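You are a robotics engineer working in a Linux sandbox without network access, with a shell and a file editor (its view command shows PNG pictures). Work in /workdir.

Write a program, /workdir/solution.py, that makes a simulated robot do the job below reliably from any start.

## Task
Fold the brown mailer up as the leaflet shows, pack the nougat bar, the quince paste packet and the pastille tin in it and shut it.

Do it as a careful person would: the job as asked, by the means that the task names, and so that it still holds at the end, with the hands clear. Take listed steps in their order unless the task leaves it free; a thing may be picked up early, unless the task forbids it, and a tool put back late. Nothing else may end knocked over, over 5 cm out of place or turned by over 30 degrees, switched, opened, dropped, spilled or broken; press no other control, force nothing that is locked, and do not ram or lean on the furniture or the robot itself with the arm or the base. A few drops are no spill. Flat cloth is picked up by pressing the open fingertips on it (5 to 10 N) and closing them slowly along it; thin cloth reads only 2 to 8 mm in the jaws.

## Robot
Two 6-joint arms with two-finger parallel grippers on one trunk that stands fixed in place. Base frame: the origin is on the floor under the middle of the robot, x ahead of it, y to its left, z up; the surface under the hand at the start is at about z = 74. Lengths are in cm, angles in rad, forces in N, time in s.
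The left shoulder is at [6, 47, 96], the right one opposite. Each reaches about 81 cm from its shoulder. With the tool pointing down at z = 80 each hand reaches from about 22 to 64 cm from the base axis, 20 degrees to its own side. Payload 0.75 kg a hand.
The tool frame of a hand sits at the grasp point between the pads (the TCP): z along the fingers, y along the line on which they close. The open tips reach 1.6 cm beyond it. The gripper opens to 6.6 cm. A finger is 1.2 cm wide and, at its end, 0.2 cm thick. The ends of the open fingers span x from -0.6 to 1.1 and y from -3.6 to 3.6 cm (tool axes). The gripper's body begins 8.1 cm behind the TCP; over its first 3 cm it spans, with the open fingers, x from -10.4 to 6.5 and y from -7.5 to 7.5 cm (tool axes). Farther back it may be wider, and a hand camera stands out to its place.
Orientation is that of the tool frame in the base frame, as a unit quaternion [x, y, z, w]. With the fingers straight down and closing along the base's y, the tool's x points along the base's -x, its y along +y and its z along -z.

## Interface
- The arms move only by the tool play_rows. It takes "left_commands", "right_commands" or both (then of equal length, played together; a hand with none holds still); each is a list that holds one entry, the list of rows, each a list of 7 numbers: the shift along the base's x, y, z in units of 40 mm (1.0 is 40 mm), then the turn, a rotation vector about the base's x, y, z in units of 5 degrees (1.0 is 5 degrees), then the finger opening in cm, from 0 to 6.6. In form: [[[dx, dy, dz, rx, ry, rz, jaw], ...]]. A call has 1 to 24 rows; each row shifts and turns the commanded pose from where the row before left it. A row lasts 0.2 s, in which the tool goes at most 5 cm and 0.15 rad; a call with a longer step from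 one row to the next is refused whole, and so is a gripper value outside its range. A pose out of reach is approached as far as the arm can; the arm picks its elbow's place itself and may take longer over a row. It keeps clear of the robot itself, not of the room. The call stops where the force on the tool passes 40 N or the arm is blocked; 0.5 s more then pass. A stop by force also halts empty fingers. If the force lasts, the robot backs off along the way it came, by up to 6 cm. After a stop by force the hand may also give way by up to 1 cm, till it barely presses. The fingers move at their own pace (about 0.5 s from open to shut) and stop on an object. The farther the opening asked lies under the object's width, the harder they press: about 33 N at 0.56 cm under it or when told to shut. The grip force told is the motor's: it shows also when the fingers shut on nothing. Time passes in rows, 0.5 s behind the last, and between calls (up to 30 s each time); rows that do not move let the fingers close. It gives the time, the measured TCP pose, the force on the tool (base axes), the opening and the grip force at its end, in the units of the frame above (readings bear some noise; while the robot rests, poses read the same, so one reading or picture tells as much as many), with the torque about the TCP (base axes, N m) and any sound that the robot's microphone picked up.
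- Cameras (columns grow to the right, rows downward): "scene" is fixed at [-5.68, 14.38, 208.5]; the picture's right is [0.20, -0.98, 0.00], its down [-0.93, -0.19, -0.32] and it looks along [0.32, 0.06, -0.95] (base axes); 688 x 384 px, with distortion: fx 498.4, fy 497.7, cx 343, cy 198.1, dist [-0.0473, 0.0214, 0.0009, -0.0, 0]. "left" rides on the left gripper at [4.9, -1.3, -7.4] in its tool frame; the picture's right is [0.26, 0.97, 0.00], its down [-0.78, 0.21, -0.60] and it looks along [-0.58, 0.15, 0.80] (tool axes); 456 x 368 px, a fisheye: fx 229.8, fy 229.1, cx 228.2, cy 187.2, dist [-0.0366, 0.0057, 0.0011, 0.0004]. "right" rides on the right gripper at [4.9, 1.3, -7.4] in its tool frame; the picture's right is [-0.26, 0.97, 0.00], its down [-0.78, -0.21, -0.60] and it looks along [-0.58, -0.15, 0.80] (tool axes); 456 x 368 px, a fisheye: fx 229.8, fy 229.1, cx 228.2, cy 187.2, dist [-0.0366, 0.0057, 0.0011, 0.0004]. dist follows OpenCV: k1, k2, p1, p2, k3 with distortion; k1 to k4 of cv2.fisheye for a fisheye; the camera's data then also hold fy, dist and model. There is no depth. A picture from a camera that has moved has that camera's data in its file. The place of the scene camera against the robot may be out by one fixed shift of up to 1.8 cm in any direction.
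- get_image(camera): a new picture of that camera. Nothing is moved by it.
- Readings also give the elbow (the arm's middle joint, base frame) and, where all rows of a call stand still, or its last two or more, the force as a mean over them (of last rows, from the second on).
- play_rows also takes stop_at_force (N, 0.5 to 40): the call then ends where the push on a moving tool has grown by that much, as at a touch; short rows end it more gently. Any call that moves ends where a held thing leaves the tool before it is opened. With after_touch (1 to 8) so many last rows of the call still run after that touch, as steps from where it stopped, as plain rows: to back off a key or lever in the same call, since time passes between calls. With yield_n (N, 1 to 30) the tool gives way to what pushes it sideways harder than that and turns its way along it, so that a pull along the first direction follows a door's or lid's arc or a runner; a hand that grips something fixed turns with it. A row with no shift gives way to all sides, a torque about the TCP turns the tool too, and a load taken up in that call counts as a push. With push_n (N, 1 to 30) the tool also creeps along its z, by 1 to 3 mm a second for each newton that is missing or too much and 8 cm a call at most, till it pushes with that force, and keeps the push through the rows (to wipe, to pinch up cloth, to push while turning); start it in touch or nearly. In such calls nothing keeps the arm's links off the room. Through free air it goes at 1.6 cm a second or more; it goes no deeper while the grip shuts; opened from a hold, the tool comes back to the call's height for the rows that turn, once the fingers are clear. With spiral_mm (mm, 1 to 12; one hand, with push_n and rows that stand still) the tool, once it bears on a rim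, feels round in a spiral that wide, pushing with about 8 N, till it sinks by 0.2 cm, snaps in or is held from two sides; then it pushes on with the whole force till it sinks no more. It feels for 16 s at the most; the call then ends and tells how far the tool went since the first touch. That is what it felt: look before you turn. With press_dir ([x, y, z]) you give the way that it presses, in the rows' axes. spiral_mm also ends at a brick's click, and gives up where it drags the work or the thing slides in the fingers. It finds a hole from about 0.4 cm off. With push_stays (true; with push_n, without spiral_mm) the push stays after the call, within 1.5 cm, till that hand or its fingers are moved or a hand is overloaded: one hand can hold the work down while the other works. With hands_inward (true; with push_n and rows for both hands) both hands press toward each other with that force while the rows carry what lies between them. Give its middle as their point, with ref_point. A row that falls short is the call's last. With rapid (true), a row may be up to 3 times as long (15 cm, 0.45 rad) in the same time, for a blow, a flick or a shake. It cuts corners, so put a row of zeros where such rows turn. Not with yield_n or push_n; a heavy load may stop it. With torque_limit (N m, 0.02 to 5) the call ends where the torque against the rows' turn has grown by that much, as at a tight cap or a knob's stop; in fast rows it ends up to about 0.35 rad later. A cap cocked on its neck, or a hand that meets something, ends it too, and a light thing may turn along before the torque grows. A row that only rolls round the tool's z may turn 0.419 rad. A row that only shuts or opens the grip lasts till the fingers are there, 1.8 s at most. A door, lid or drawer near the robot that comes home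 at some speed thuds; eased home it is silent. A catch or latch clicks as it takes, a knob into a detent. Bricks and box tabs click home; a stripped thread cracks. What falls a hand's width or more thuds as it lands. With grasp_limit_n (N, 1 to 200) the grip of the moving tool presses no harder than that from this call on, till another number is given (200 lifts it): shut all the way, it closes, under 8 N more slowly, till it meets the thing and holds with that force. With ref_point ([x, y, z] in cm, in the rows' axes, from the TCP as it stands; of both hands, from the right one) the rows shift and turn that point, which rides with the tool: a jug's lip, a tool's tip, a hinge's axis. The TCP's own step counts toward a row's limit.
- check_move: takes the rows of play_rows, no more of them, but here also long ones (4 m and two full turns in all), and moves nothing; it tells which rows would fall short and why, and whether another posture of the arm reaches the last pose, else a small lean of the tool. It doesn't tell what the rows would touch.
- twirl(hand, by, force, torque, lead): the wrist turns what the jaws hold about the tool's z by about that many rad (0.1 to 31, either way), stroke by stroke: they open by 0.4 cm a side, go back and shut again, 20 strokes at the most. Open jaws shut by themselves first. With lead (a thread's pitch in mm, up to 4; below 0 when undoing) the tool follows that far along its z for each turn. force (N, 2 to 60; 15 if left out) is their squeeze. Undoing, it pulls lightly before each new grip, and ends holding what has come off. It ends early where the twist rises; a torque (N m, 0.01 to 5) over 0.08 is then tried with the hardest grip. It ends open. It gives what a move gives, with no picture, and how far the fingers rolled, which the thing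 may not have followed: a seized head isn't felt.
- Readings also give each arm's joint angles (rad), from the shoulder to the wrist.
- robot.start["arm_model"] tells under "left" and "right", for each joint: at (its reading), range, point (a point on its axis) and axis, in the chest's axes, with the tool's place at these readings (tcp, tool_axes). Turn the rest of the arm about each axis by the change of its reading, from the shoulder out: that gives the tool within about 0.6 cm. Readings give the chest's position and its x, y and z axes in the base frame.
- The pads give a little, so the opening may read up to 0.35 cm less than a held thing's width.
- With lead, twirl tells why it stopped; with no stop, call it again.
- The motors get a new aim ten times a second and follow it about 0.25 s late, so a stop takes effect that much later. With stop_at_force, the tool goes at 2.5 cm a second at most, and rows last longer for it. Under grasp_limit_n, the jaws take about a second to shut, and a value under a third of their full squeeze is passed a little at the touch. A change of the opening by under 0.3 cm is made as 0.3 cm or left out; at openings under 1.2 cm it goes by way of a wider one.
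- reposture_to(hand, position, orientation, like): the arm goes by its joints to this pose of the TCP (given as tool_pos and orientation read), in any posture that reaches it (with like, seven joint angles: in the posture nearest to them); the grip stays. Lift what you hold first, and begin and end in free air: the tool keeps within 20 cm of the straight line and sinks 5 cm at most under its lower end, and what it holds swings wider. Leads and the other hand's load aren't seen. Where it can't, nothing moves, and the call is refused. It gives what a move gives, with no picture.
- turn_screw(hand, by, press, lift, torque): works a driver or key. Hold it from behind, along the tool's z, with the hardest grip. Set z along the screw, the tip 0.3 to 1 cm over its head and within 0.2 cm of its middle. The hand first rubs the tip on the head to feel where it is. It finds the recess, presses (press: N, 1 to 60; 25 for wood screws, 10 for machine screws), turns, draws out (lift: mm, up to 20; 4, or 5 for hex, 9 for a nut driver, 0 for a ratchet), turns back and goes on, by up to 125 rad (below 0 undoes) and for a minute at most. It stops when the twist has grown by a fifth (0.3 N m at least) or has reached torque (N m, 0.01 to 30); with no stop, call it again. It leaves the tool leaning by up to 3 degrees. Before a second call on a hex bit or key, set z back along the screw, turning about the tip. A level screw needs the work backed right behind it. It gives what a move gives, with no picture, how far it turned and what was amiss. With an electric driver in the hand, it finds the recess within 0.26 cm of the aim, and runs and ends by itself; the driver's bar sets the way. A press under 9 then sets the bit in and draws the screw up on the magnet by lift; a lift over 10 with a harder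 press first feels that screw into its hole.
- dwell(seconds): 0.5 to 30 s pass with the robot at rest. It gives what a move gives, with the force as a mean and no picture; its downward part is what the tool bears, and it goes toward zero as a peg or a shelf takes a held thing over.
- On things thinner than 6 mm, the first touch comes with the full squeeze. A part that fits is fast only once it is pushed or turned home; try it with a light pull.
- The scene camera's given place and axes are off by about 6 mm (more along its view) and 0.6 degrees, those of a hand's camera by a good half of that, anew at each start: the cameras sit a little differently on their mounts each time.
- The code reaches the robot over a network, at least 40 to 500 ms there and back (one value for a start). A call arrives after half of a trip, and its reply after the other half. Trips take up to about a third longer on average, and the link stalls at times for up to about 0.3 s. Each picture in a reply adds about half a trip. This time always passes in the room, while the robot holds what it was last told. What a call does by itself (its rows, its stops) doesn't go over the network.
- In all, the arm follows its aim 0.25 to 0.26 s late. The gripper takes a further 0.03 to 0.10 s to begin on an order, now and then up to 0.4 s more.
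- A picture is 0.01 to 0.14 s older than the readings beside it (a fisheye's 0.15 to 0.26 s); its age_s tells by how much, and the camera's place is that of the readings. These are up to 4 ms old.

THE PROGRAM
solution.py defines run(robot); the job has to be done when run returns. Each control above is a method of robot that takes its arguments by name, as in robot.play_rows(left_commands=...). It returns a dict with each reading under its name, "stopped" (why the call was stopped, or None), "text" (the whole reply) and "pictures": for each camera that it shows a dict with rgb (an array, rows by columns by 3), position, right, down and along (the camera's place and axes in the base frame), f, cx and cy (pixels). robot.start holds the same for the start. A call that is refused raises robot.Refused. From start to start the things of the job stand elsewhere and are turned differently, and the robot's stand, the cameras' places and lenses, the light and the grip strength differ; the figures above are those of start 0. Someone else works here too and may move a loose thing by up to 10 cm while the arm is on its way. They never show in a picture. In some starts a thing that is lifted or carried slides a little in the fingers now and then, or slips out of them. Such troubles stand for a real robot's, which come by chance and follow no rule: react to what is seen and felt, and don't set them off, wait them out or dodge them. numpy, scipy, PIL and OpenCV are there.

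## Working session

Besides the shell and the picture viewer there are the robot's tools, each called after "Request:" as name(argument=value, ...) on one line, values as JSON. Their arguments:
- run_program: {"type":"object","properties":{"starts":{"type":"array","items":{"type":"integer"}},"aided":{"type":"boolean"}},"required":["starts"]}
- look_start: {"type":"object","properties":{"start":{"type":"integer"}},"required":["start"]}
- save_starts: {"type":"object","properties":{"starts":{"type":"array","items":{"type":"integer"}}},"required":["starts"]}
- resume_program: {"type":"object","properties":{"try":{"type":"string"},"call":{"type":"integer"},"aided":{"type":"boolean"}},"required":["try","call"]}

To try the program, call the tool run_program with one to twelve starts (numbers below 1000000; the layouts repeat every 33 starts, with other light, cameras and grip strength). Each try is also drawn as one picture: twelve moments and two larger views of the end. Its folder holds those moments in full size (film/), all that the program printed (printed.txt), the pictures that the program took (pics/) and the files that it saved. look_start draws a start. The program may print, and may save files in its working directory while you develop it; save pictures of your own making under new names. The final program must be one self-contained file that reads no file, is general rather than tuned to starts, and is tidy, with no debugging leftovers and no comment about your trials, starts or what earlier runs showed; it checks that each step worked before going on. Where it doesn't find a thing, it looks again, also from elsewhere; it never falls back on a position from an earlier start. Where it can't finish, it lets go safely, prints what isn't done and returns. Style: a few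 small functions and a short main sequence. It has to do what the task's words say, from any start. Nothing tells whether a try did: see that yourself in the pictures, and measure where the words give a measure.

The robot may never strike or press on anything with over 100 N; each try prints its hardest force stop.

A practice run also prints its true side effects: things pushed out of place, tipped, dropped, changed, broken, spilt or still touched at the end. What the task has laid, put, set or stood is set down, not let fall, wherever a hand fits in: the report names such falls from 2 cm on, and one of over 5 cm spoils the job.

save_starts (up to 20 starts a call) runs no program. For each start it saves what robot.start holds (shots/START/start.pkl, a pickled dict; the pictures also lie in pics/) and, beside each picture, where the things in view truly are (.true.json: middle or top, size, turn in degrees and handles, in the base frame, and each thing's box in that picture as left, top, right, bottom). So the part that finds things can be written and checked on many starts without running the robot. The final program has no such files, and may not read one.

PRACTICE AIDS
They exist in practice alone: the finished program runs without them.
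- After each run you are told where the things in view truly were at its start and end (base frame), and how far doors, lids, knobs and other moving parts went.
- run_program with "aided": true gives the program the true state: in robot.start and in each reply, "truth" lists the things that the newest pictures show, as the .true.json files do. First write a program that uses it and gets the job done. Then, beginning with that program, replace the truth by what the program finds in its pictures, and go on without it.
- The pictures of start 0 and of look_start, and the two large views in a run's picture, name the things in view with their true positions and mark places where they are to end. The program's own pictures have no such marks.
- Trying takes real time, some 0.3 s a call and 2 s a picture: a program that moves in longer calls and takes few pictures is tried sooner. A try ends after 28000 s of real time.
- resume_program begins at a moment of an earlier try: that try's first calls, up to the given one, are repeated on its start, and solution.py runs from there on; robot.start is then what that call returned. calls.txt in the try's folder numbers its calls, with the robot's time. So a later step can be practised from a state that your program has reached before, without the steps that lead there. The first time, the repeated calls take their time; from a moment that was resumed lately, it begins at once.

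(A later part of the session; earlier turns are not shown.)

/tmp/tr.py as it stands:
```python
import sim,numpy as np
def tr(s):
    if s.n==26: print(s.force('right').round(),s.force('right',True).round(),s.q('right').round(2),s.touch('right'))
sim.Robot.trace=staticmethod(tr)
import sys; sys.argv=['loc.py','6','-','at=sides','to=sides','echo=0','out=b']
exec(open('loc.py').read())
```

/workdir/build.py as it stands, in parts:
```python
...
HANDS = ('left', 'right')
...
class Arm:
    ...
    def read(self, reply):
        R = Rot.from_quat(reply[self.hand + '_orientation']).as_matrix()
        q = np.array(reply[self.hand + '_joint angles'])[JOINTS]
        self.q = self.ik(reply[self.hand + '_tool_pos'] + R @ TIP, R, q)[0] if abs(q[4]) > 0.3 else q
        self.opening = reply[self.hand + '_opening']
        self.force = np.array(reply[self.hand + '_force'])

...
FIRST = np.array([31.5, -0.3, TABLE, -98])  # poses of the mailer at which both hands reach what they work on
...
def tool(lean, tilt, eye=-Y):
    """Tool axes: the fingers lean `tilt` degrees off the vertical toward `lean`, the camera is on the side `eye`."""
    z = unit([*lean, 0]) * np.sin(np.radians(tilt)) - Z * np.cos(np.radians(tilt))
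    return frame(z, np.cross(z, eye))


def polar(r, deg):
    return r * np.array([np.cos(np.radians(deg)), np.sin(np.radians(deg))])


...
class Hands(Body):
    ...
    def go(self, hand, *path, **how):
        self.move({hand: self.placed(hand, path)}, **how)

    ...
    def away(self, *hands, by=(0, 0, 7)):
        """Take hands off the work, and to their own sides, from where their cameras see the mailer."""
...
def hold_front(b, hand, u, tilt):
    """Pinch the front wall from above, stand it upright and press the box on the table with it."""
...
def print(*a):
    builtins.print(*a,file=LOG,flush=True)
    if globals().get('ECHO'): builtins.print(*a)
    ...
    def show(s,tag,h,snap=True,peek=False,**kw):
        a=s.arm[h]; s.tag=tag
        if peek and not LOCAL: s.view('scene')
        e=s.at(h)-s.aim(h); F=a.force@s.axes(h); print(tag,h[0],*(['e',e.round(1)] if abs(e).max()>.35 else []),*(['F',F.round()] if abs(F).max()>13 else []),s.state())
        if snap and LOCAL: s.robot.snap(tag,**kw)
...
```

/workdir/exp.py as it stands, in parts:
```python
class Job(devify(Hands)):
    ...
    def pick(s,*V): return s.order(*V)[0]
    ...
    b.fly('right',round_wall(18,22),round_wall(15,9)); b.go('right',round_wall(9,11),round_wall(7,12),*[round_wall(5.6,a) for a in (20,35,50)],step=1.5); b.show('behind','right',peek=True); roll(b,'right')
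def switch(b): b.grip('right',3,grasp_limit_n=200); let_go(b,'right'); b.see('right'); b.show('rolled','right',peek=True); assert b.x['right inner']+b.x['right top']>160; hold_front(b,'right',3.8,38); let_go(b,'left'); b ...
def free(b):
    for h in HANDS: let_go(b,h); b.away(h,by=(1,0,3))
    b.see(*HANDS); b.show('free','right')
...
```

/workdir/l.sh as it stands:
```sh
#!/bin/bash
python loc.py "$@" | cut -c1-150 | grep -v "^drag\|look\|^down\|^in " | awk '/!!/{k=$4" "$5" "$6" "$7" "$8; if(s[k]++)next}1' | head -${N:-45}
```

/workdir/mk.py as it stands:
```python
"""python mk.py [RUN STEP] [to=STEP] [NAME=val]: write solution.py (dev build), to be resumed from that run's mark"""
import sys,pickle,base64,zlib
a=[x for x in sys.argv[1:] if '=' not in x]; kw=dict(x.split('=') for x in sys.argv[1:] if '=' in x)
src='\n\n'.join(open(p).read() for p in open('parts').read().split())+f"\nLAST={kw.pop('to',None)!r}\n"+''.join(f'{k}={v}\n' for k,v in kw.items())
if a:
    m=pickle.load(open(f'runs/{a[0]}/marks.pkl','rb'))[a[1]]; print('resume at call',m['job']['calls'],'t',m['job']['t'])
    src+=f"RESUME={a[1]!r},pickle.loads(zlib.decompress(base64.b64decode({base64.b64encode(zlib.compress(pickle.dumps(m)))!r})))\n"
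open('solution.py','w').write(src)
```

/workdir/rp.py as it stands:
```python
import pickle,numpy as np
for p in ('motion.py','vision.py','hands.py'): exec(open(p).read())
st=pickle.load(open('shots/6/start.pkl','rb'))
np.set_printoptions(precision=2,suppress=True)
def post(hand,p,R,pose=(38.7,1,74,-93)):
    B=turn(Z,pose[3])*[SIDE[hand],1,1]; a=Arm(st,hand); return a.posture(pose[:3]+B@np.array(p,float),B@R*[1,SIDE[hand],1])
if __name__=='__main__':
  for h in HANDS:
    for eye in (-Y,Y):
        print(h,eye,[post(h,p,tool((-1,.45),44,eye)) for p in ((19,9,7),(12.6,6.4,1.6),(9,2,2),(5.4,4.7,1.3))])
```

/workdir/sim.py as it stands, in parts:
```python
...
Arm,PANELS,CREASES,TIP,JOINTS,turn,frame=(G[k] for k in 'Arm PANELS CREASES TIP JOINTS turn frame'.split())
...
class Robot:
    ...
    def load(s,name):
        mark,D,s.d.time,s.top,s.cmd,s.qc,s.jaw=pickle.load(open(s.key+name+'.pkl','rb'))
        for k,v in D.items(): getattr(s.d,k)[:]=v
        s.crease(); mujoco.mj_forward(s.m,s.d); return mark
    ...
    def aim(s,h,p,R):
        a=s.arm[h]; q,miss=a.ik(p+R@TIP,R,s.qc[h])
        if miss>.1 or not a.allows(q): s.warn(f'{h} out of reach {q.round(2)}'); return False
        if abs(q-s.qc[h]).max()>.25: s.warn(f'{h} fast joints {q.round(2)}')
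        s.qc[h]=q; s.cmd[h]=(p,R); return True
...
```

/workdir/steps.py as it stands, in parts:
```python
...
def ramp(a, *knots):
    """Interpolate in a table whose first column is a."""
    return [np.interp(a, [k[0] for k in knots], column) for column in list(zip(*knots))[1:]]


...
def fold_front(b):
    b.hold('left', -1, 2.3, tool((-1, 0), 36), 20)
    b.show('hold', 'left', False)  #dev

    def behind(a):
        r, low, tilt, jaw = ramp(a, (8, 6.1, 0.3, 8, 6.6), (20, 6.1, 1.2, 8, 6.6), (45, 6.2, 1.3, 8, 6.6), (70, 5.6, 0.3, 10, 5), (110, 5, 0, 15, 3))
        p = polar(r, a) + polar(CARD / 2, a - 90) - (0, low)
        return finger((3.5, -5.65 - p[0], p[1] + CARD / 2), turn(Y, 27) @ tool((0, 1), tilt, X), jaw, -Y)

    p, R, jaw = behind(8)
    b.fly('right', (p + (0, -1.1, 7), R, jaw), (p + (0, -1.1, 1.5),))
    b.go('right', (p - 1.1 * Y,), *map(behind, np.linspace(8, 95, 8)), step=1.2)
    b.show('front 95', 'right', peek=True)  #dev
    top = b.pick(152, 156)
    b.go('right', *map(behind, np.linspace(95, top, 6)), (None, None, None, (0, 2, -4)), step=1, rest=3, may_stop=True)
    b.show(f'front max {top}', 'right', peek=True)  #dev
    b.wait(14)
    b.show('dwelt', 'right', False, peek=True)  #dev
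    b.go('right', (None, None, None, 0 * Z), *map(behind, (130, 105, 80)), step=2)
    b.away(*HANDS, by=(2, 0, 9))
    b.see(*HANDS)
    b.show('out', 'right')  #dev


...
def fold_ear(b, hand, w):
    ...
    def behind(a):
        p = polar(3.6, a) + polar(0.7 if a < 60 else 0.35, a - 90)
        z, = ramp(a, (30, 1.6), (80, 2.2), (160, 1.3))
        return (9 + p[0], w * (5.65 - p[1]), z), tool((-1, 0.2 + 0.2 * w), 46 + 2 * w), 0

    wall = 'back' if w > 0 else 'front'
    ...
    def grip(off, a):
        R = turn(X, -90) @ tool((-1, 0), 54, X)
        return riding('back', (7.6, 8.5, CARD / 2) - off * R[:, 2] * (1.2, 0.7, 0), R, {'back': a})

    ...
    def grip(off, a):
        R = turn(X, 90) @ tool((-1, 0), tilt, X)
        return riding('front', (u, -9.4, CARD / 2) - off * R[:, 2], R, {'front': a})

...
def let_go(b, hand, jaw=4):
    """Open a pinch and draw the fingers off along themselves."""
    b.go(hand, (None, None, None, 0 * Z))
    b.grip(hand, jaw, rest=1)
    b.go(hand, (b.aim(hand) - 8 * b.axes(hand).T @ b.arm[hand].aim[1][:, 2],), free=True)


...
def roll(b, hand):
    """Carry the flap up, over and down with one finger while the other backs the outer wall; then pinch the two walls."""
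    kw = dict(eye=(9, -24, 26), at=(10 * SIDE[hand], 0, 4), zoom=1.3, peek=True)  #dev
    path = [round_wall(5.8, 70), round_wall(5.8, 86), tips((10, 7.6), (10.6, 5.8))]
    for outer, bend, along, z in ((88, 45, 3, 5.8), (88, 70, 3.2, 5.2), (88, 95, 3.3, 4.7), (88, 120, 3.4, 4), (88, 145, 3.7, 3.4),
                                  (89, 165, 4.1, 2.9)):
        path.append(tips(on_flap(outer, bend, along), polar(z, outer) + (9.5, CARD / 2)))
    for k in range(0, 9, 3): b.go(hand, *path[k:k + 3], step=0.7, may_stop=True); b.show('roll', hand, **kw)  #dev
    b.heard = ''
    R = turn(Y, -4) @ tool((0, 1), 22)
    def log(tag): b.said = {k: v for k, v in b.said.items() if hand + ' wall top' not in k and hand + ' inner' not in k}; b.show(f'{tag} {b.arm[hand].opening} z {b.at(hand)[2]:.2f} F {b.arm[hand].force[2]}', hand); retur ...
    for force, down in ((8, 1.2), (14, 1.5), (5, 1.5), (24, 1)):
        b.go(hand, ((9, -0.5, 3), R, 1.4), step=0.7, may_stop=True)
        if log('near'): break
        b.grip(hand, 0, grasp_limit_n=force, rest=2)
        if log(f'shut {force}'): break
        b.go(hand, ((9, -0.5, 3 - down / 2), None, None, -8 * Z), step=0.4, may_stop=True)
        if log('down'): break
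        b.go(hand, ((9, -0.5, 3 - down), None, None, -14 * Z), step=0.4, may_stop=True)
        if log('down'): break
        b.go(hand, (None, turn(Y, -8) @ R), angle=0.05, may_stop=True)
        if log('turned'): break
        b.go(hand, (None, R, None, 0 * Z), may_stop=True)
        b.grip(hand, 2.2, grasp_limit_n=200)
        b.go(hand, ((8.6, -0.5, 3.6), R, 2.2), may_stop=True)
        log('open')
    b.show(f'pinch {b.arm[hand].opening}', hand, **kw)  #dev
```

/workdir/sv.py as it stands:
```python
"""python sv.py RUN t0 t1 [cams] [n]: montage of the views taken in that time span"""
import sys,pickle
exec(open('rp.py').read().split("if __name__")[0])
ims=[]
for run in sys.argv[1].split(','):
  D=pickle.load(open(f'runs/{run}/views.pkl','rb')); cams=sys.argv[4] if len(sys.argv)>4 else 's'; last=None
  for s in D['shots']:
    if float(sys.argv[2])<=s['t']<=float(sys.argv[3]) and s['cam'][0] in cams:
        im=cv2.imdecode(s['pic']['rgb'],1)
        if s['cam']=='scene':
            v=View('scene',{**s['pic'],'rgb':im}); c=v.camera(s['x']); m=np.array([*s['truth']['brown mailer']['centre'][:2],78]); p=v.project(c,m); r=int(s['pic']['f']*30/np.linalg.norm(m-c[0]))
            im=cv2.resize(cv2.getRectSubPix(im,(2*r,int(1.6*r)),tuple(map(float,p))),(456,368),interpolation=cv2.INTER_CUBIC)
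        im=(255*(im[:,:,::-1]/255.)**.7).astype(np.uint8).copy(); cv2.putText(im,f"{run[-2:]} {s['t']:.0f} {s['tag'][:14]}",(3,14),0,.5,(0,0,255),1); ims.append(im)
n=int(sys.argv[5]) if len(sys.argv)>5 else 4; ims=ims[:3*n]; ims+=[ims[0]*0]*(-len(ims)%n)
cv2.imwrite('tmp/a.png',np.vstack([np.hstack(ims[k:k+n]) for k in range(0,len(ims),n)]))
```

```bash
cd /workdir
python - <<'E'
import pickle
for r in ('032','033'):
  D=pickle.load(open(f'runs/{r}_start40/views.pkl','rb'))
  for s in D['shots']:
    if s['cam']=='scene' and s['t']>380: print(r,round(s['t']),s['tag'][:12],{k:s['ang'][k] for k in('front','back','right front ear','right back ear','right outer','right top','right inner')},'front' in s['fresh'])
E
tail -45 runs/033_start40/calls.txt | cut -c1-150; python sv.py 033_start40 445 500 srl
```

```text
032 386 upright {'front': 88.2, 'back': 92.3, 'right front ear': 83.7, 'right back ear': 87.9, 'right outer': 41.5, 'right top': 1.3, 'right inner': 20.0} False
032 394 behind {'front': 88.2, 'back': 92.4, 'right front ear': 84.3, 'right back ear': 88.2, 'right outer': 50.7, 'right top': 1.3, 'right inner': 20.0} False
032 397 roll {'front': 88.2, 'back': 92.4, 'right front ear': 88.8, 'right back ear': 89.4, 'right outer': 84.6, 'right top': 1.1, 'right inner': 19.9} False
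032 400 roll {'front': 88.2, 'back': 92.4, 'right front ear': 90.1, 'right back ear': 90.1, 'right outer': 90.4, 'right top': 51.5, 'right inner': 42.8} False
032 403 roll {'front': 86.2, 'back': 91.2, 'right front ear': 89.4, 'right back ear': 89.5, 'right outer': 89.3, 'right top': 75.5, 'right inner': 95.5} True
032 405 pinch 0.91 {'front': 86.1, 'back': 91.2, 'right front ear': 90.0, 'right back ear': 89.9, 'right outer': 90.4, 'right top': 68.1, 'right inner': 111.8} True
032 409 pinch 0.91 {'front': 86.1, 'back': 91.6, 'right front ear': 83.5, 'right back ear': 87.9, 'right outer': 50.5, 'right top': 40.1, 'right inner': 62.0} True
032 409 rolled {'front': 86.1, 'back': 91.7, 'right front ear': 83.4, 'right back ear': 88.0, 'right outer': 50.5, 'right top': 40.1, 'right inner': 62.0} True
033 386 upright {'front': 88.2, 'back': 92.3, 'right front ear': 83.7, 'right back ear': 87.9, 'right outer': 41.5, 'right top': 1.3, 'right inner': 20.0} False
033 394 behind {'front': 88.2, 'back': 92.3, 'right front ear': 84.2, 'right back ear': 88.2, 'right outer': 50.2, 'right top': 1.3, 'right inner': 20.0} False
033 397 roll {'front': 88.2, 'back': 92.3, 'right front ear': 88.8, 'right back ear': 89.4, 'right outer': 84.9, 'right top': 1.1, 'right inner': 19.9} False
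033 400 roll {'front': 88.2, 'back': 92.0, 'right front ear': 90.0, 'right back ear': 90.0, 'right outer': 90.4, 'right top': 54.1, 'right inner': 43.3} False
033 403 roll {'front': 86.1, 'back': 91.2, 'right front ear': 89.4, 'right back ear': 89.5, 'right outer': 89.2, 'right top': 78.3, 'right inner': 91.3} True
033 448 pinch 2.19 {'front': 86.1, 'back': 91.2, 'right front ear': 89.5, 'right back ear': 89.5, 'right outer': 89.7, 'right top': 75.8, 'right inner': 103.4} True
033 454 pinch 2.19 {'front': 86.1, 'back': 91.2, 'right front ear': 89.5, 'right back ear': 89.5, 'right outer': 89.7, 'right top': 75.8, 'right inner': 103.4} True
033 454 rolled {'front': 86.1, 'back': 91.2, 'right front ear': 89.5, 'right back ear': 89.5, 'right outer': 89.7, 'right top': 75.8, 'right inner': 103.4} True
033 468 front held {'front': 89.2, 'back': 91.2, 'right front ear': 89.5, 'right back ear': 89.5, 'right outer': 89.6, 'right top': 85.6, 'right inner': 93.8} True
033 480 front held {'front': 91.0, 'back': 91.1, 'right front ear': 89.5, 'right back ear': 89.5, 'right outer': 89.5, 'right top': 86.2, 'right inner': 93.2} True
033 488 ear {'front': 91.2, 'back': 91.1, 'right front ear': 89.5, 'right back ear': 89.5, 'right outer': 89.6, 'right top': 88.6, 'right inner': 91.3} True
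033 490 failed {'front': 91.2, 'back': 91.0, 'right front ear': 89.5, 'right back ear': 89.5, 'right outer': 89.6, 'right top': 88.1, 'right inner': 91.3} True
239 427.3 s play_rows
240 428.8 s play_rows
241 430.4 s play_rows
242 431.5 s play_rows
243 433.3 s play_rows
244 435.1 s play_rows
245 436.6 s play_rows
246 437.5 s play_rows
247 438.6 s play_rows
248 440.1 s play_rows
249 441.2 s play_rows
250 442.3 s play_rows
251 444.1 s play_rows
252 445.9 s play_rows
253 447.0 s play_rows
254 447.9 s play_rows
255 448.1 s get_image
256 450.1 s play_rows
257 451.1 s play_rows
258 452.4 s play_rows
259 453.9 s play_rows
260 454.1 s get_image
261 454.3 s get_image
262 454.6 s get_image
263 455.1 s get_image
264 460.8 s play_rows
265 463.3 s play_rows
266 464.8 s play_rows
267 466.2 s play_rows
268 467.8 s play_rows
269 467.9 s get_image
270 469.1 s play_rows
271 470.4 s play_rows
272 471.9 s play_rows
273 473.2 s play_rows
274 478.8 s play_rows
275 479.9 s play_rows
276 480.0 s get_image
277 480.3 s get_image
278 480.6 s get_image
279 484.6 s play_rows
280 488.5 s play_rows
281 488.7 s get_image
282 490.4 s play_rows
283 490.6 s get_image
```

View /workdir/tmp/a.png

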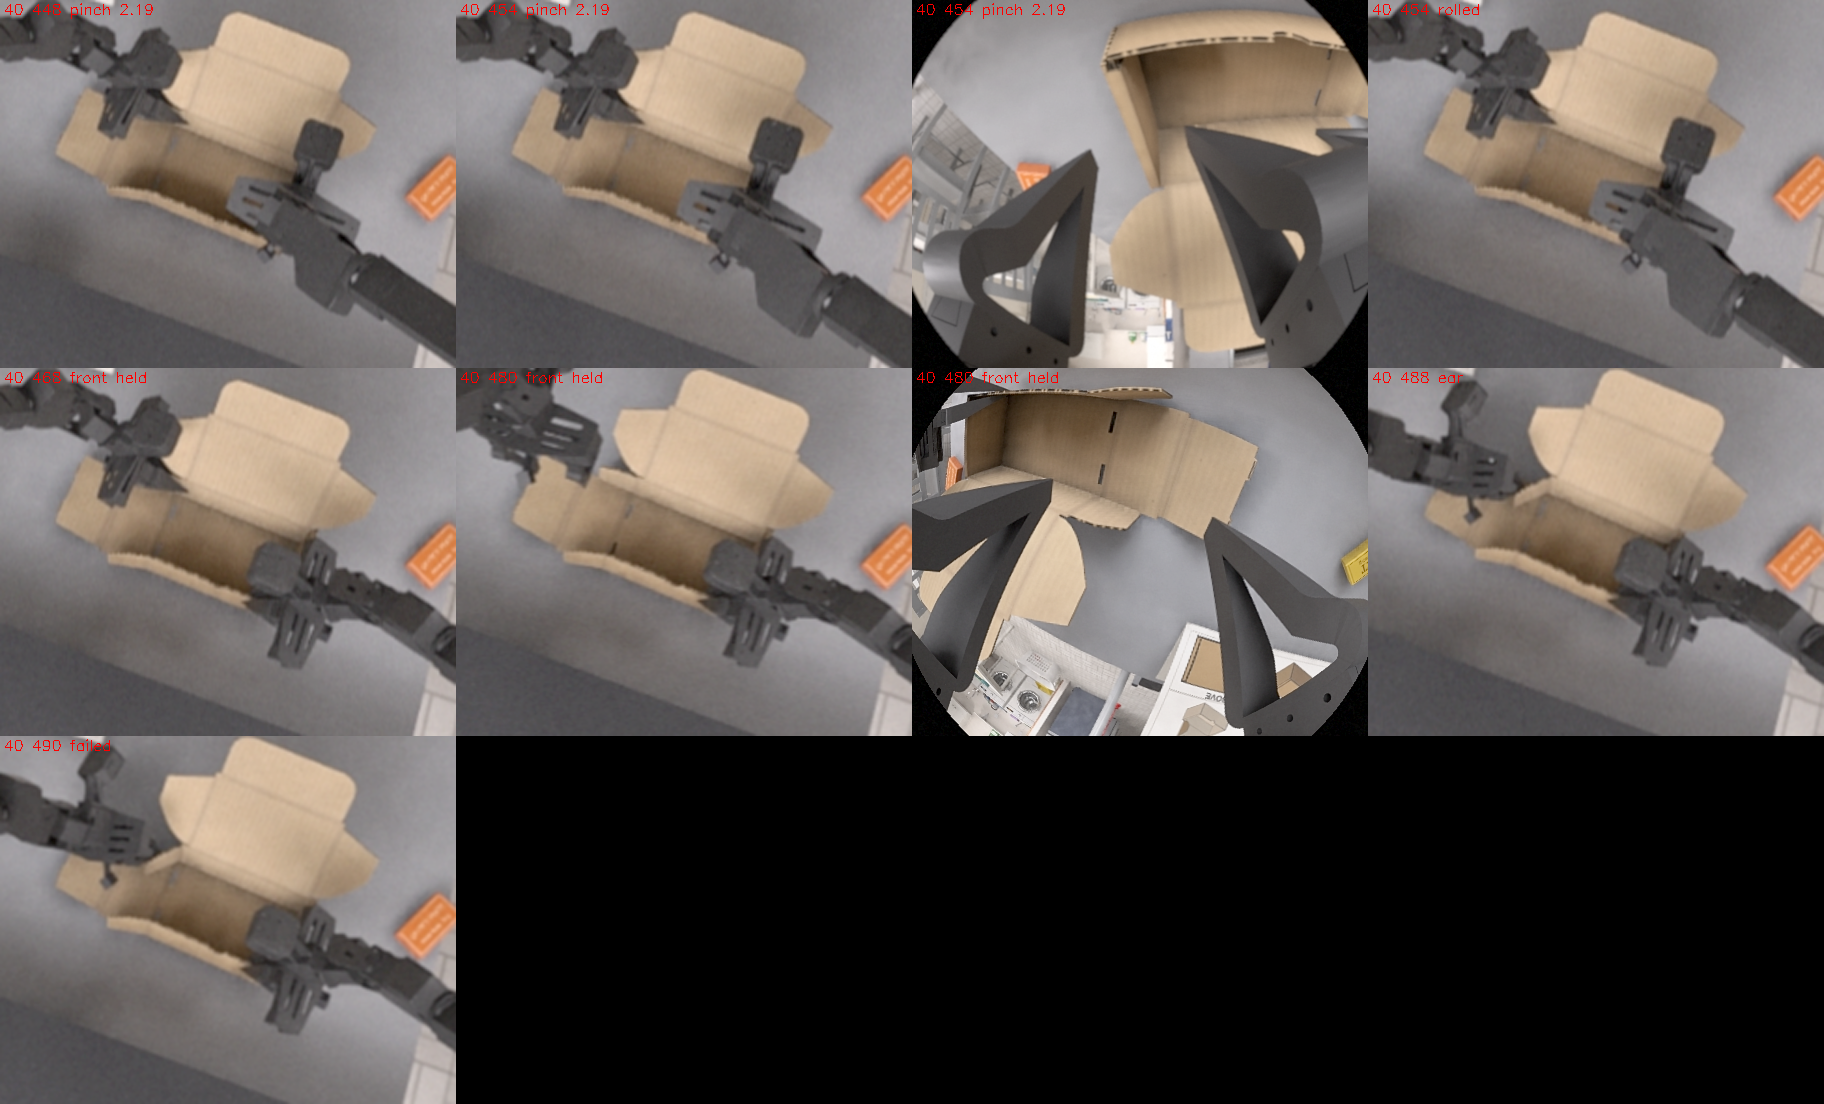

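View /workdir/runs/033_start40/film.png

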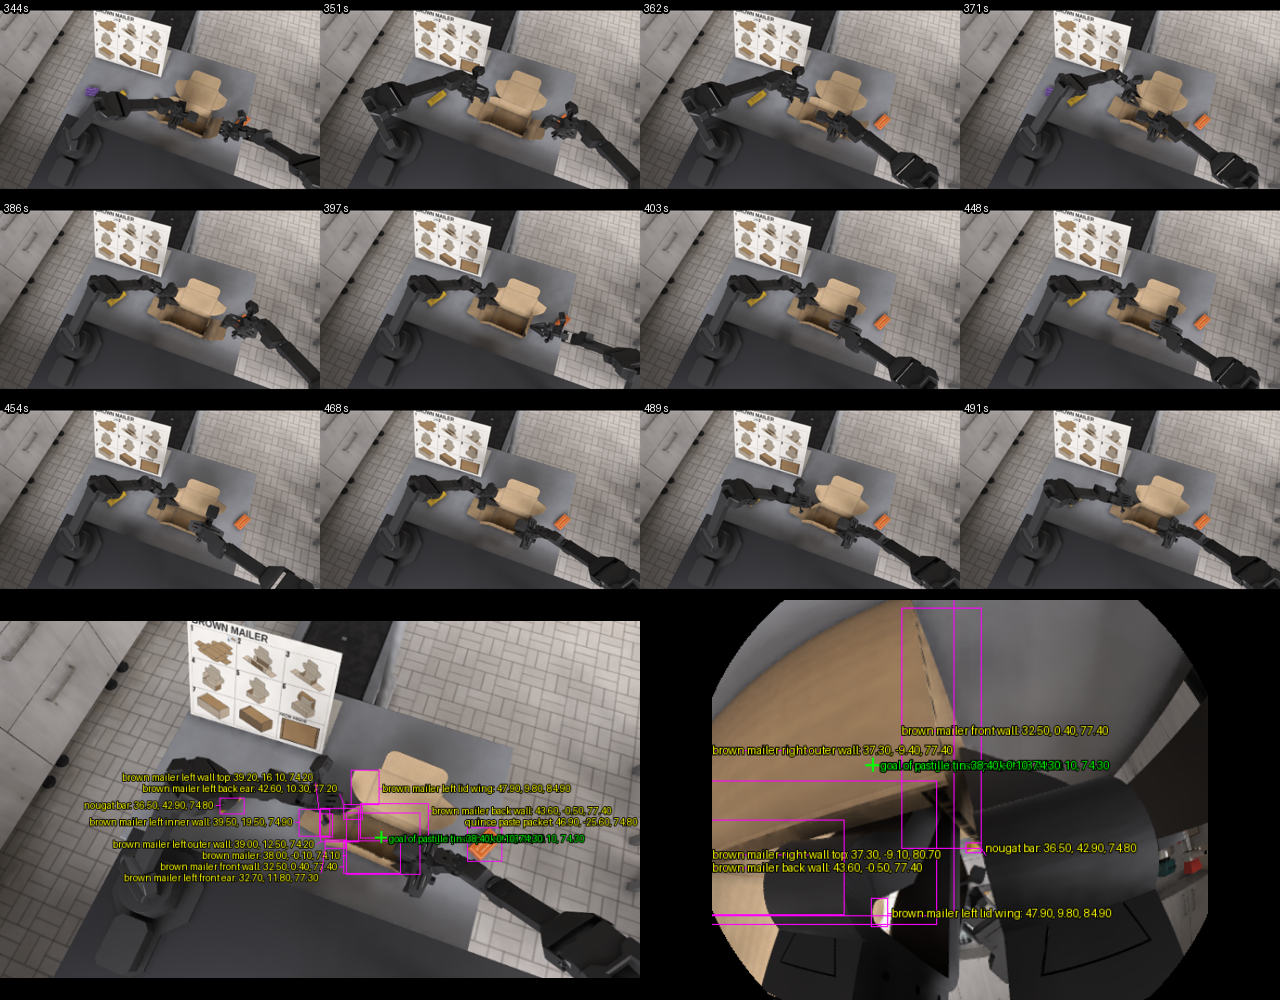

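```bash
cd /workdir && cat vision.py; cat rp.py loc.py tr.py
```

```text
TABLE = 74.0
CARD = 0.27
THICK = 1.6                                 # of all three goods
GOODS = {                                   # length, width, range of hue, least saturation
    'pastille tin': (7.2, 4.8, (240, 290), 0.22),
    'quince paste packet': (8.5, 4.5, (5, 29), 0.36),
    'nougat bar': (11, 3.6, (40, 66), 0.45)}
CELL = 0.2
GRID = np.stack(np.meshgrid(np.arange(6, 86, CELL), np.arange(-64, 72, CELL), [0.0]), -1)[:, :, 0]


def panels():
    """The blank's panels as (parent, outline), in cm with u to the right and v toward the lid.

    Outlines run anticlockwise and begin with their crease."""
    found = {
        'base': (None, [(-9.33, -5.65), (9.33, -5.65), (9.33, 5.65), (-9.33, 5.65)]),
        'front': ('base', [(9, -5.65), (-9, -5.65), (-9, -12.1), (9, -12.1)]),
        'back': ('base', [(-9, 5.65), (9, 5.65), (9, 12.14), (-9, 12.14)]),
        'lid': ('back', [(-8.25, 12.14), (8.25, 12.14), (8.25, 23.1), (-8.25, 23.1)]),
        'tuck': ('lid', [(-7.85, 23.1), (7.85, 23.1), (7.75, 27.6), (7.1, 28.7), (5.9, 29.15), (-5.9, 29.15),
                         (-7.1, 28.7), (-7.75, 27.6)])}
    ear = [(9, 12.0), (9, 6.0), (14.35, 6.05), (14.35, 10.35), (12.2, 11.7)]
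    half = {
        'outer': ('base', [(9.33, 5.8), (9.33, -5.8), (15.84, -5.8), (15.84, 5.8)]),
        'top': ('outer', [(15.84, 5.45), (15.84, -5.45), (16.5, -5.45), (16.5, 5.45)]),
        'inner': ('top', [(16.5, 5.4), (16.5, -5.4), (22.92, -5.1), (22.92, 5.1)]),
        'front ear': ('front', [(u, -v) for u, v in ear[1::-1] + ear[:1:-1]]),
        'back ear': ('back', ear),
        'wing': ('lid', [(8.25, 22.65), (8.25, 12.55), (9.5, 12.7), (10.6, 13.3), (11.9, 14.3), (13, 15.7),
                         (13.9, 17.1), (13.9, 20.6)])}
    for name, (parent, outline) in half.items():
        mirrored = [(-u, v) for u, v in outline[1::-1] + outline[:1:-1]]
        for side, points in (('right ', outline), ('left ', mirrored)):
            found[side + name] = (side + parent if parent in half else parent, points)
    return {name: (parent, np.array(points, float)) for name, (parent, points) in found.items()}


PANELS = panels()
CREASES = list(PANELS)[1:]


def rim(outline, gap=0.5):
    """Points along an outline, with the outward normal at each."""
    points, normals = [], []
    for a, b in zip(outline, np.roll(outline, -1, 0)):
        n = max(1, int(np.linalg.norm(b - a) / gap))
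        t = unit(b - a)
        points += [(*(a + (b - a) * (k + 0.5) / n), 0) for k in range(n)]
        normals += [(t[1], -t[0], 0)] * n
    return np.array(points), np.array(normals)


RIMS = {name: rim(outline) for name, (_, outline) in PANELS.items()}


def fold(x):
    """Where each panel lies, as (R, t) for points of the flat blank, given the pose and the creases in x."""
    u, v, z, yaw = x['pose']
    place = {'base': (turn(Z, yaw), np.array([u, v, z]))}
    for name in CREASES:
        parent, outline = PANELS[name]
        R, t = place[parent]
        hinge, bend = np.array([*outline[0], CARD / 2]), turn([*(outline[1] - outline[0]), 0], x[name])
        place[name] = R @ bend, t + R @ (hinge - bend @ hinge)
    return place


def cast(place, eye, points):
    """The first panel on the way from the eye to each point: how far (1 is at the point), and its normal."""
    near, normal = np.full(len(points), np.inf), np.zeros((len(points), 3))
    for name, (R, t) in place.items():
        outline = PANELS[name][1]
        origin, rays = (eye - t) @ R, (points - eye) @ R
        far = (CARD / 2 - origin[2]) / (rays[:, 2] + 1e-12)
        hits = origin[:2] + rays[:, :2] * far[:, None]
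        edges = np.roll(outline, -1, 0) - outline
        inward = np.c_[-edges[:, 1], edges[:, 0]] / np.linalg.norm(edges, axis=1)[:, None]
        first = np.all(hits @ inward.T > (outline * inward).sum(1) - 0.12, axis=1) & (far > 0) & (far < near)
        near[first], normal[first] = far[first], R[:, 2]
    return near, normal


def grey(picture):
    """The colour that grey things have in this camera."""
    pixels = np.asarray(picture['rgb'], np.float32)[::3, ::3].reshape(-1, 3)
    pixels = pixels[(pixels.min(1) > 45) & (pixels.max(1) < 250)]
    tints, tint = np.log(pixels / pixels[:, 1:2]), np.zeros(3, np.float32)
    for width in (0.25, 0.15, 0.1, 0.06, 0.06):
        tint = np.median(tints[np.abs(tints - tint).max(1) < width], 0)
    return np.exp(tint)


class View:
    """One picture, with the readings that place its camera."""

    def __init__(self, name, picture, arm=None, tint=1):
        self.name, self.data, self.arm = name, picture, arm
        self.at = np.array(picture['position'], float)
        self.axes = np.array([picture[k] for k in ('right', 'down', 'along')], float).T
        self.rgb = cv2.GaussianBlur(np.asarray(picture['rgb'], np.float32) / tint, (0, 0), 0.7)
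        self.light = self.rgb.mean(-1)
        self.warm = (self.rgb[..., 0] - self.rgb[..., 2]) / (self.rgb.sum(-1) + 15)
        if arm:
            self.q, self.opening = arm.q, arm.opening
            tip, R, _ = arm.fk(arm.q)
            self.at, self.axes = (self.at - tip) @ R, R.T @ self.axes

    def camera(self, x):
        """The camera's place and axes in the base frame."""
        if not self.arm:
            return self.at + x['scene'][:3], Rot.from_rotvec(x['scene'][3:]).as_matrix() @ self.axes
        tip, R, _ = self.arm.fk(self.q + x[self.name + ' joints'])
        return tip + R @ (self.at + x[self.name + ' mount']), R @ self.axes

    def project(self, camera, points):
        a, b, depth = np.moveaxis((points - camera[0]) @ camera[1], -1, 0)
        k = self.data['dist']
        if self.data['model'] == 'fisheye':
            r = np.hypot(a, b) + 1e-9
            t = np.arctan2(r, depth)
            scale = t * np.polyval([k[3], k[2], k[1], k[0], 1], t * t) / r
            a, b = a * scale, b * scale
        else:
            a, b = a / depth, b / depth
            r2 = a * a + b * b
            scale = np.polyval([k[4], k[1], k[0], 1], r2)
            a, b = (a * scale + 2 * k[2] * a * b + k[3] * (r2 + 2 * a * a),
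                    b * scale + 2 * k[3] * a * b + k[2] * (r2 + 2 * b * b))
        return np.stack([a * self.data['f'] + self.data['cx'], b * self.data['fy'] + self.data['cy']], -1)

    def overhead(self, x, z):
        """Hue, saturation and value of the level z, on the cells of GRID; black where it is out of sight."""
        camera, points = self.camera(x), GRID + z * Z
        pixels = self.project(camera, points).astype(np.float32)
        sight = points - camera[0]
        pixels[sight @ camera[1][:, 2] < 0.5 * np.linalg.norm(sight, axis=-1)] = -9
        return cv2.cvtColor(cv2.remap(self.rgb / 255, pixels, None, cv2.INTER_LINEAR), cv2.COLOR_RGB2HSV)

    def across(self, camera, points, along, outward):
        """The pixels of points on an edge, and the edge's outward normal in the picture."""
        pixels = self.project(camera, points)
        t = self.project(camera, points + 0.05 * along) - pixels
        normal = t[:, ::-1] * [1, -1] / (np.linalg.norm(t, axis=1)[:, None] + 1e-9)
        out = ((self.project(camera, points + 0.05 * outward) - pixels) * normal).sum(1)
        return pixels, normal * np.where(out < 0, -1, 1)[:, None]

    def profiles(self, image, pixels, normal, reach):
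        """The image just inside and just outside of each place up to `reach` pixels across an edge."""
        steps = np.arange(-reach - 1.5, reach + 1.6, 0.5)
        grid = (pixels[:, None] + normal[:, None] * steps[:, None]).astype(np.float32)
        values = cv2.remap(image, grid[..., 0], grid[..., 1], cv2.INTER_LINEAR)
        return steps[3:-3], values[:, :-6], values[:, 6:]


def find_good(view, x, name):
    """A good's middle, its turn, and by how much its outline is off the true size; None if it doesn't show."""
    length, width, hues, least = GOODS[name]
    masks = [cv2.morphologyEx(cv2.inRange(view.overhead(x, z), (hues[0], least, 0.12), (hues[1], 1, 2)),
                              cv2.MORPH_CLOSE, np.ones((5, 5))) for z in (TABLE, TABLE + THICK)]
    mask = cv2.morphologyEx(masks[0] & masks[1], cv2.MORPH_OPEN, np.ones((4, 4)))
    found = []
    for outline in cv2.findContours(mask, cv2.RETR_EXTERNAL, cv2.CHAIN_APPROX_SIMPLE)[0]:
        middle, size, yaw = cv2.minAreaRect(outline)
        off = CELL * (np.sort(size) + 1) - (width, length)
        if cv2.contourArea(outline) * CELL ** 2 > 0.25 * length * width and off.max() < 2.5:
            found.append((GRID[0, 0] + CELL * np.array([*middle, 0]), yaw + 90 * (size[1] > size[0]), np.abs(off).max()))
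    return min(found, key=lambda f: f[2], default=None)


def find_blank(views, x):
    """The pose at which the flat blank covers the most brown and the least bare table."""
    votes = 0
    for view in views:
        hue, saturation, value = np.moveaxis(view.overhead(x, TABLE), -1, 0)
        votes += (value > 0.22) * np.where((abs(hue - 34) < 7) & (abs(saturation - 0.36) < 0.15), 1, -1.0 * (value > 0.33))
    votes, cell, best = cv2.resize(np.float32(votes), None, fx=0.25, fy=0.25, interpolation=cv2.INTER_AREA), 4 * CELL, []
    for yaw in range(-180, 180, 4):
        stamp = np.zeros((81, 81), np.float32)
        for _, outline in PANELS.values():
            cv2.fillConvexPoly(stamp, np.int32(np.round(outline @ turn(Z, yaw)[:2, :2].T / cell + 40)), 1)
        _, score, _, cells = cv2.minMaxLoc(cv2.filter2D(votes, -1, stamp, borderType=cv2.BORDER_CONSTANT))
        best.append((score, *(GRID[0, 0, :2] + cell * (np.array(cells) + 0.375)), TABLE, yaw))
    return np.array(max(best)[1:])


def finger_edges(opening):
    """Points on the outline of the two fingers' ends from TIP, the way along it and the way out of it."""
    found = []
    for s in (-1, 1):
        near, far = (np.array([x, s * (opening / 2 - 0.07), 1.35]) - TIP for x in (0.98, -0.04))
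        for p, along, out, span in ((far, near - far, (0, -s, 1), np.linspace(0.2, 0.8, 7)),
                                    (near, (0.18, s * 0.5, -1), (1, s, 0), np.linspace(0.3, 3, 9)),
                                    (far, (-0.35, s * 0.09, -1), (-1, -s, 0), np.linspace(0.3, 3, 9))):
            found += [(p + np.array(along) * t, along, out) for t in span]
    return np.array(found, float).transpose(1, 0, 2)


def camera_mount(views):
    """How far a hand's camera sits off its stated place, from where the open fingers show."""
    shift = np.zeros(3)
    for reach in (24, 16, 10, 5, 3):
        found = []
        for view in views:
            points, along, out = finger_edges(view.opening)
            pixels, normal = view.across((view.at + shift, view.axes), points, along, out)
            steps, inside, outside = view.profiles(view.light, pixels, normal, reach)
            step = (outside - inside) / (outside + inside + 60)
            good = step.max(1) > 0.05
            found.append((view, points[good], (pixels + normal * steps[step.argmax(1), None])[good], normal[good]))

        def misses(s):
            return np.concatenate([((v.project((v.at + s, v.axes), p) - seen) * n).sum(1) for v, p, seen, n in found] + [s])
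        shift = least_squares(misses, shift, loss='cauchy', f_scale=max(0.6, reach / 5)).x
    return shift


def card_edges(view, x, reach, names=PANELS):
    """Match the panels' edges that should show with steps of colour or shade in the picture.

    Gives for each edge point its panel, its place on the blank, the matched pixel, the normal there and a weight."""
    place, camera = fold(x), view.camera(x)
    which = np.concatenate([[list(PANELS).index(n)] * len(RIMS[n][0]) for n in names])
    flat, out = (np.vstack([RIMS[n][k] for n in names]) for k in (0, 1))
    R, t = (np.array([place[n][k] for n in PANELS])[which] for k in (0, 1))
    out, face = np.einsum('nij,nj->ni', R, out), R[:, :, 2]
    sight = np.einsum('nij,nj->ni', R, flat) + t - camera[0]
    flat[:, 2] = CARD * (((sight * out).sum(1) > 0) == ((sight * face).sum(1) < 0))
    points = np.einsum('nij,nj->ni', R, flat) + t
    along, distance = np.cross(face, out), np.linalg.norm(sight, axis=1)
    aside = np.cross(sight, along)
    aside *= (np.sign((aside * out).sum(1)) / np.linalg.norm(aside, axis=1))[:, None]
    pixels, normal = view.across(camera, points, along, aside)
    behind, other = cast(place, camera[0], points + aside * 0.4)
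    hidden = (1 - cast(place, camera[0], points + aside * 0.2)[0]) * distance > 0.8
    free, stepped = np.isinf(behind), np.abs((other * face).sum(1)) < 0.87
    steps, inside, outside = view.profiles(view.warm, pixels, normal, reach)
    _, lit, beyond = view.profiles(view.light, pixels, normal, reach)
    card = (inside > 0.07) & (inside < 0.33) & (lit > 25)
    colour = (inside - outside) / 0.05 * (outside < 0.11) * (beyond > 0.62 * lit)
    shade = np.abs(lit - beyond) / (lit + beyond + 10) / 0.04 * (outside > 0.07) * (outside < 0.33)
    score = np.where(free[:, None], colour, shade) * card
    best = (np.minimum(score, 4 + 0.1 * score) * (1 - 0.3 * (steps / reach) ** 2)).argmax(1)
    shown = ~hidden & (free | stepped) & (view.profiles(view.light, pixels, normal, 0)[1][:, 0] > 12)
    weight = (score[np.arange(len(best)), best] > 1) * np.where(free, 1, 0.4)
    return [a[shown] for a in (which, flat, pixels + normal * steps[best, None], normal, weight)]


def fit(views, x, spread, reaches=(14, 8, 4, 2.5)):
    """Adjust the entries of x that `spread` names, with their uncertainties, till the model lies on the pictures.

    Gives the new x and the number of edge points that agree with it."""
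    sizes = np.cumsum([np.size(x[k]) for k in spread])[:-1]
    scale = np.concatenate([np.broadcast_to(s, np.size(x[k])) for k, s in spread.items()])

    def state(d):
        return {**x, **{k: x[k] + part.reshape(np.shape(x[k])) for k, part in zip(spread, np.split(d * scale, sizes))}}

    def misses(d):
        y = state(d)
        place = fold(y)
        R, t = (np.array([place[n][k] for n in PANELS]) for k in (0, 1))
        return np.concatenate([((view.project(view.camera(y), np.einsum('nij,nj->ni', R[which], flat) + t[which])
                                 - seen) * normal).sum(1) for view, (which, flat, seen, normal, _) in found])

    d = np.zeros(len(scale))
    for reach in reaches:
        found = [(view, card_edges(view, state(d), reach)) for view in views]
        weight = np.concatenate([edges[4] for _, edges in found])
        miss = misses(d)
        J = np.array([(misses(d + step) - miss) / 0.01 for step in np.eye(len(d)) * 0.01]).T
        start, width = d, reach
        for _ in range(12):
            width = max(0.8, reach / 6, width * 0.7)
            trust = 0.15 * weight / (1 + ((miss + J @ (d - start)) / width) ** 2) ** 2 / width
            d = np.linalg.solve(J.T * trust @ J + np.eye(len(d)), J.T * trust @ (J @ start - miss))
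    return state(d), int(((np.abs(misses(d)) < 1.5) & (weight > 0)).sum())


def unknown():
    x = {name: 0.0 for name in CREASES}
    for hand in HANDS:
        x.update({hand + ' joints': np.zeros(6), hand + ' mount': np.zeros(3)})
    return {**x, 'scene': np.zeros(6), 'pose': np.array([0, 0, TABLE, 0.0])}
import pickle,numpy as np
for p in ('motion.py','vision.py','hands.py'): exec(open(p).read())
st=pickle.load(open('shots/6/start.pkl','rb'))
np.set_printoptions(precision=2,suppress=True)
def post(hand,p,R,pose=(38.7,1,74,-93)):
    B=turn(Z,pose[3])*[SIDE[hand],1,1]; a=Arm(st,hand); return a.posture(pose[:3]+B@np.array(p,float),B@R*[1,SIDE[hand],1])
if __name__=='__main__':
  for h in HANDS:
    for eye in (-Y,Y):
        print(h,eye,[post(h,p,tool((-1,.45),44,eye)) for p in ((19,9,7),(12.6,6.4,1.6),(9,2,2),(5.4,4.7,1.3))])
"""python loc.py START [x,y,yaw|-] [par=val ...] [at=STEP to=STEP]: build and run on my stand-in"""
import sim,sys,time,os,traceback,pickle
PARTS=open('parts').read().split(); src='\n\n'.join(open(p).read() for p in PARTS); open('build.py','w').write(src)
def val(v):
    try: return eval(v,{},{})
    except Exception: return v
a=sys.argv[1:]; pose=eval(a[1]) if len(a)>1 and a[1]!='-' else None; par={k:val(v) for k,v in(x.split('=') for x in a[2:])}
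r=sim.Robot(int(a[0]),par,pose); r.key=f"/workdir/tmp/ck_{par.get('ck',a[0])}_"; os.chdir('tmp'); G={'ECHO':par.get('echo',1),'PAR':par,'LAST':par.get('to')}; t=time.time()
if 'at' in par: G['RESUME']=par['at'],r.load(par['at'])
try: exec(compile(src,'/workdir/build.py','exec'),G); G['run'](r)
except Exception: traceback.print_exc()
print('real',round(time.time()-t),'calls',r.n,'hardest',round(r.hard))
if r.film: r.film=r.film[par.get('f0',0):][:30]; r.save(par.get('out','a')+'.png',6)
"""python tr.py CALL HAND loc-args: trace contacts in one call"""
import sim,sys,numpy as np
n,h=eval(sys.argv[1]),sys.argv[2]; n=n if isinstance(n,tuple) else (n,)
def tr(s):
    if s.n in n: print(s.n,s.force(h).round(),s.q(h).round(2),s.touch(h+' finger'),s.touch((h+' rail',h+' d405',h+' eye',h+' motor')))
sim.Robot.trace=staticmethod(tr)
sys.argv=['loc.py']+sys.argv[3:]+['echo=0','out=b']
exec(open('loc.py').read())
```

```bash
cd /workdir && python - <<'E'
s=open('steps.py').read()
old=s[s.index("    for k in range(0, 9, 3): b.go(hand, *path[k:k + 3]"):]
new='''    b.heard = ''
    b.go(hand, *path, ((9, -0.5, 3), turn(Y, -4) @ tool((0, 1), 22), 1.4), step=0.7, may_stop=True)
    b.show('rolled', hand, **kw)  #dev
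    b.grip(hand, 0, grasp_limit_n=8, rest=2)
    b.go(hand, ((9, -0.5, 2.1), None, None, -12 * Z), step=0.4, rest=3, may_stop=True)
    b.show(f'pinch {b.arm[hand].opening}', hand, **kw)  #dev
    let_go(b, hand, 3)
'''
s=s.replace(old,new)
s=s.replace("b.grip(hand, jaw, rest=1)\n    b.go(hand, (b.aim(hand) - 8","b.grip(hand, jaw, grasp_limit_n=200, rest=1)\n    b.go(hand, (b.aim(hand) - 8")
s=s.replace('''        p = polar(3.6, a) + polar(0.7 if a < 60 else 0.35, a - 90)
        z, = ramp(a, (30, 1.6), (80, 2.2), (160, 1.3))
        return (9 + p[0], w * (5.65 - p[1]), z), tool((-1, 0.2 + 0.2 * w), 46 + 2 * w), 0
''','''        r, z = ramp(a, (30, 3.6, 1.6), (80, 3.6, 2.2), (160, 3.1, 1.3))
        p = polar(r, a) + polar(0.7 if a < 60 else 0.35, a - 90)
        return (9 + p[0], w * (5.65 - p[1]), z), tool((-1, 0.2 + 0.2 * w), 45, (0, -1, 0.5 + 0.5 * w)), 0
''')
s=s.replace("top = b.pick(152, 156)","top = b.pick(164, 170)")
open('steps.py','w').write(s)
s=open('exp.py').read()
s=s.replace("def switch(b): b.grip('right',3,grasp_limit_n=200); let_go(b,'right');","def switch(b):")
s=s.replace("for h in HANDS: let_go(b,h); b.away(h,by=(1,0,3))","let_go(b,'right'); b.away(*HANDS,by=(1,0,3))")
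open('exp.py','w').write(s)
E
cat > tmp/t.py <<'E'
exec(open('rp.py').read().split("if __name__")[0])
for eye in ((0,-1,0),(0,-1,1)):
  R=tool((-1,.4),45,eye); print(eye,'d405',-10.8*R[:,0]-9.7*R[:,2],'eye',6.5*R[:,0]-8.5*R[:,2],'rails',7.5*R[:,1]-9.7*R[:,2],-7.5*R[:,1]-9.7*R[:,2])
  for h in HANDS: print(h,[post(h,p,R) for p in ((18,9,8),(12.6,6.4,1.6),(9,2,2),(5.9,4.7,1.3))])
E
python tmp/t.py; grep -n "d405\|'eye\| eye\|rail" sim.py | cut -c1-260
```

```text
(0, -1, 0) d405 [8.3  7.87 8.94] eye [ 4.42 -8.5   4.76] rails [ 0.87 -2.55 11.96] [11.86 -2.55  1.76]
left [array([ 0.35,  0.52,  1.87,  1.28,  0.61, -0.65]), array([ 0.5 ,  0.67,  1.87,  1.64,  0.5 , -0.93]), array([ 0.64,  0.62,  1.96,  1.87,  0.44, -1.06]), array([ 0.66,  0.72,  1.79,  1.7 ,  0.4 , -0.86])]
right [array([ 0.42,  0.46,  1.98,  1.46,  0.49, -0.71]), array([ 0.58,  0.65,  1.94,  1.91,  0.41, -1.06]), array([ 0.73,  0.62,  1.98,  2.16,  0.35, -1.19]), array([ 0.73,  0.71,  1.8 ,  1.94,  0.3 , -0.95])]
(0, -1, 1) d405 [13.05  5.27  3.56] eye [ 1.56 -6.94  8.  ] rails [ 3.13  2.24 11.64] [ 9.61 -7.33  2.08]
left [array([0.35, 0.52, 1.87, 1.29, 0.61, 0.06]), array([ 0.5 ,  0.68,  1.88,  1.66,  0.5 , -0.23]), array([ 0.63,  0.63,  1.97,  1.88,  0.44, -0.36]), array([ 0.66,  0.72,  1.79,  1.72,  0.41, -0.16])]
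right [array([ 0.42,  0.46,  1.98,  1.48,  0.49, -0.  ]), array([ 0.58,  0.65,  1.94,  1.93,  0.41, -0.36]), array([ 0.72,  0.62,  1.99,  2.18,  0.36, -0.49]), array([ 0.73,  0.71,  1.81,  1.96,  0.31, -0.26])]
23:        s+=f'<body name="{h}" pos="{f(tcp-prev,.01)}" quat="{quat(a.R0)}" gravcomp="1"><geom name="{h} rail" type="box" size=".024 .076 .016" pos="-.008 0 -.096" {col}/><geom name="{h} motor" type="box" size=".028 .03 .03" pos="0 0 -.125" {col}/><geom name=
103:            a,b=sorted([m.geom(c.geom1).name,m.geom(c.geom2).name],key=lambda n:not n.endswith(('rail','motor','d405','eye','link1','link3','link4')))
104:            if a.endswith(('rail','motor','d405','eye','link1','link3','link4')) and c.dist<0: s.warn(f'{a} touches {b}')
117:        m=s.m; P=lambda h:[m.geom(f'{h} {n}').id for n in('rail','motor','d405','eye','finger1','finger-1','link3','link4')]
177:        if name=='scene': eye=np.array(c['position'])+s.scene[:3]; A=Rot.from_rotvec(s.scene[3:]).as_matrix()@np.array([c[k] for k in('right','down','along')]).T
180:            b=s.d.body(name); R=b.xmat.reshape(3,3); eye=b.xpos*100+R@(s.cam[name][0]+s.mount[name]+[0,0,.0]); A=R@s.cam[name][1]
```

```bash
cd /workdir && sed -i 's/45, (0, -1, 0.5 + 0.5 \* w))/45, (0, -1, 0.3 + 0.3 * w))/' steps.py && N=70 ./l.sh 26 - at=front ck=t; python mk.py 030_start40 pinch
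```

```text
== front 109 189
hold l F [-1.  4. 22.]  
front 95 r  F=92
   !! call 5: near left finger-1 / right finger-1 0
   !! call 5: near left rail / right finger-1 2
   !! call 5: force in row 9
  STOP force in row 9
front max 164 r  F=147 Rfe=-12 Lfe=-12
dwelt r  
out r  F=87 Rfe=-3 Lfe=-3
== back 121 226
hold l F [ 4. -1. 28.]  F=79
under r F [ 11. -19.   5.]  Rw=30
pinch r  Rw=36
back max r  B=140 lid=-86 Rw=7
dwelt r e [ 0.  -0.4 -0.5]  
out r  B=77 lid=-46
== rears 142 278
hold l F [ 4. -1. 26.]  
   !! call 35: low right rail / quince paste packet 1.2
ear r  B=71 Rbe=169
ear r  Rfe=165 Rbe=94
out r  Rfe=91
== rwall 152 306
swung r  Ro=53 Rt=17 Ri=41
under r  Ro=25 Rt=7 Ri=24
pushed r F [13. -9.  9.]  Ro=94 Rfe=110 Rbe=101
back r  Ro=57 Rfe=91 Rbe=94
== pinch 157 320
front held r F [ 19. -14.  17.]  F=90 Ro=46
   !! call 60: left rail touches left wing
astride l F [  9. -13.   8.] box[-0.1  0.4  1. ] B=81 lid=-50
upright l F [-5. 17. -3.] box[-0.1  0.5  0.9] B=90 lid=-44 Lbe=-3 Lw=20
held r  F=87
== rroll 180 360
behind r  Ro=54
rolled r e [-0.5  0.3  0.8] F [-17.   7.  -1.] box[ 0.5 -0.4  2. ] Ro=89 Rt=96 Ri=74 Rbe=89 Lbe=0 Lw=16
pinch 1.6 r e [-0.5  0.3  0.7] F [ 1. -2. 23.] box[ 0.5 -0.4  1.9] Ri=77
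TEXT [' a click']
== switch 189 382
rolled r  Rt=87 Ri=91
front held r F [ 9. -7. 19.]  F=91
switched l F [-4. 14. -3.]  B=83 lid=-48 Lw=10
== lears 204 407
ear l  Lbe=165
ear l e [0.3 0.8 0.2] F [ 1. 16. -7.] box[ 0.4  0.2 -2. ] Lfe=144 Lbe=91
out l  Lfe=79
== lwall 212 427
swung l  Lo=51 Lt=20 Li=40 Lfe=86
under l  Lo=22 Lt=9 Li=25 Lfe=80
pushed l box[-0.2  0.4  1.5] Lo=91 Li=22 Lfe=90
back l box[-0.2  0.4  1.3] Lo=53 Lfe=86
== lroll 217 441
rolled l e [-0.5  0.4  0.6] F [-16.  10.  -4.] box[-0.1  0.5  1.1] Lo=89 Lt=91 Li=82 Lfe=89
TEXT [' a click']
pinch 0.87 l e [-0.4  0.4  0.4] F [-0. -2. 20.] box[-0.1  0.5  1.1] Lt=87 Li=93
== free 224 456
free r  lid=-52
== last 232 466
time 466.1
real 76 calls 121 hardest 41
resume at call 184 t 343.5
```

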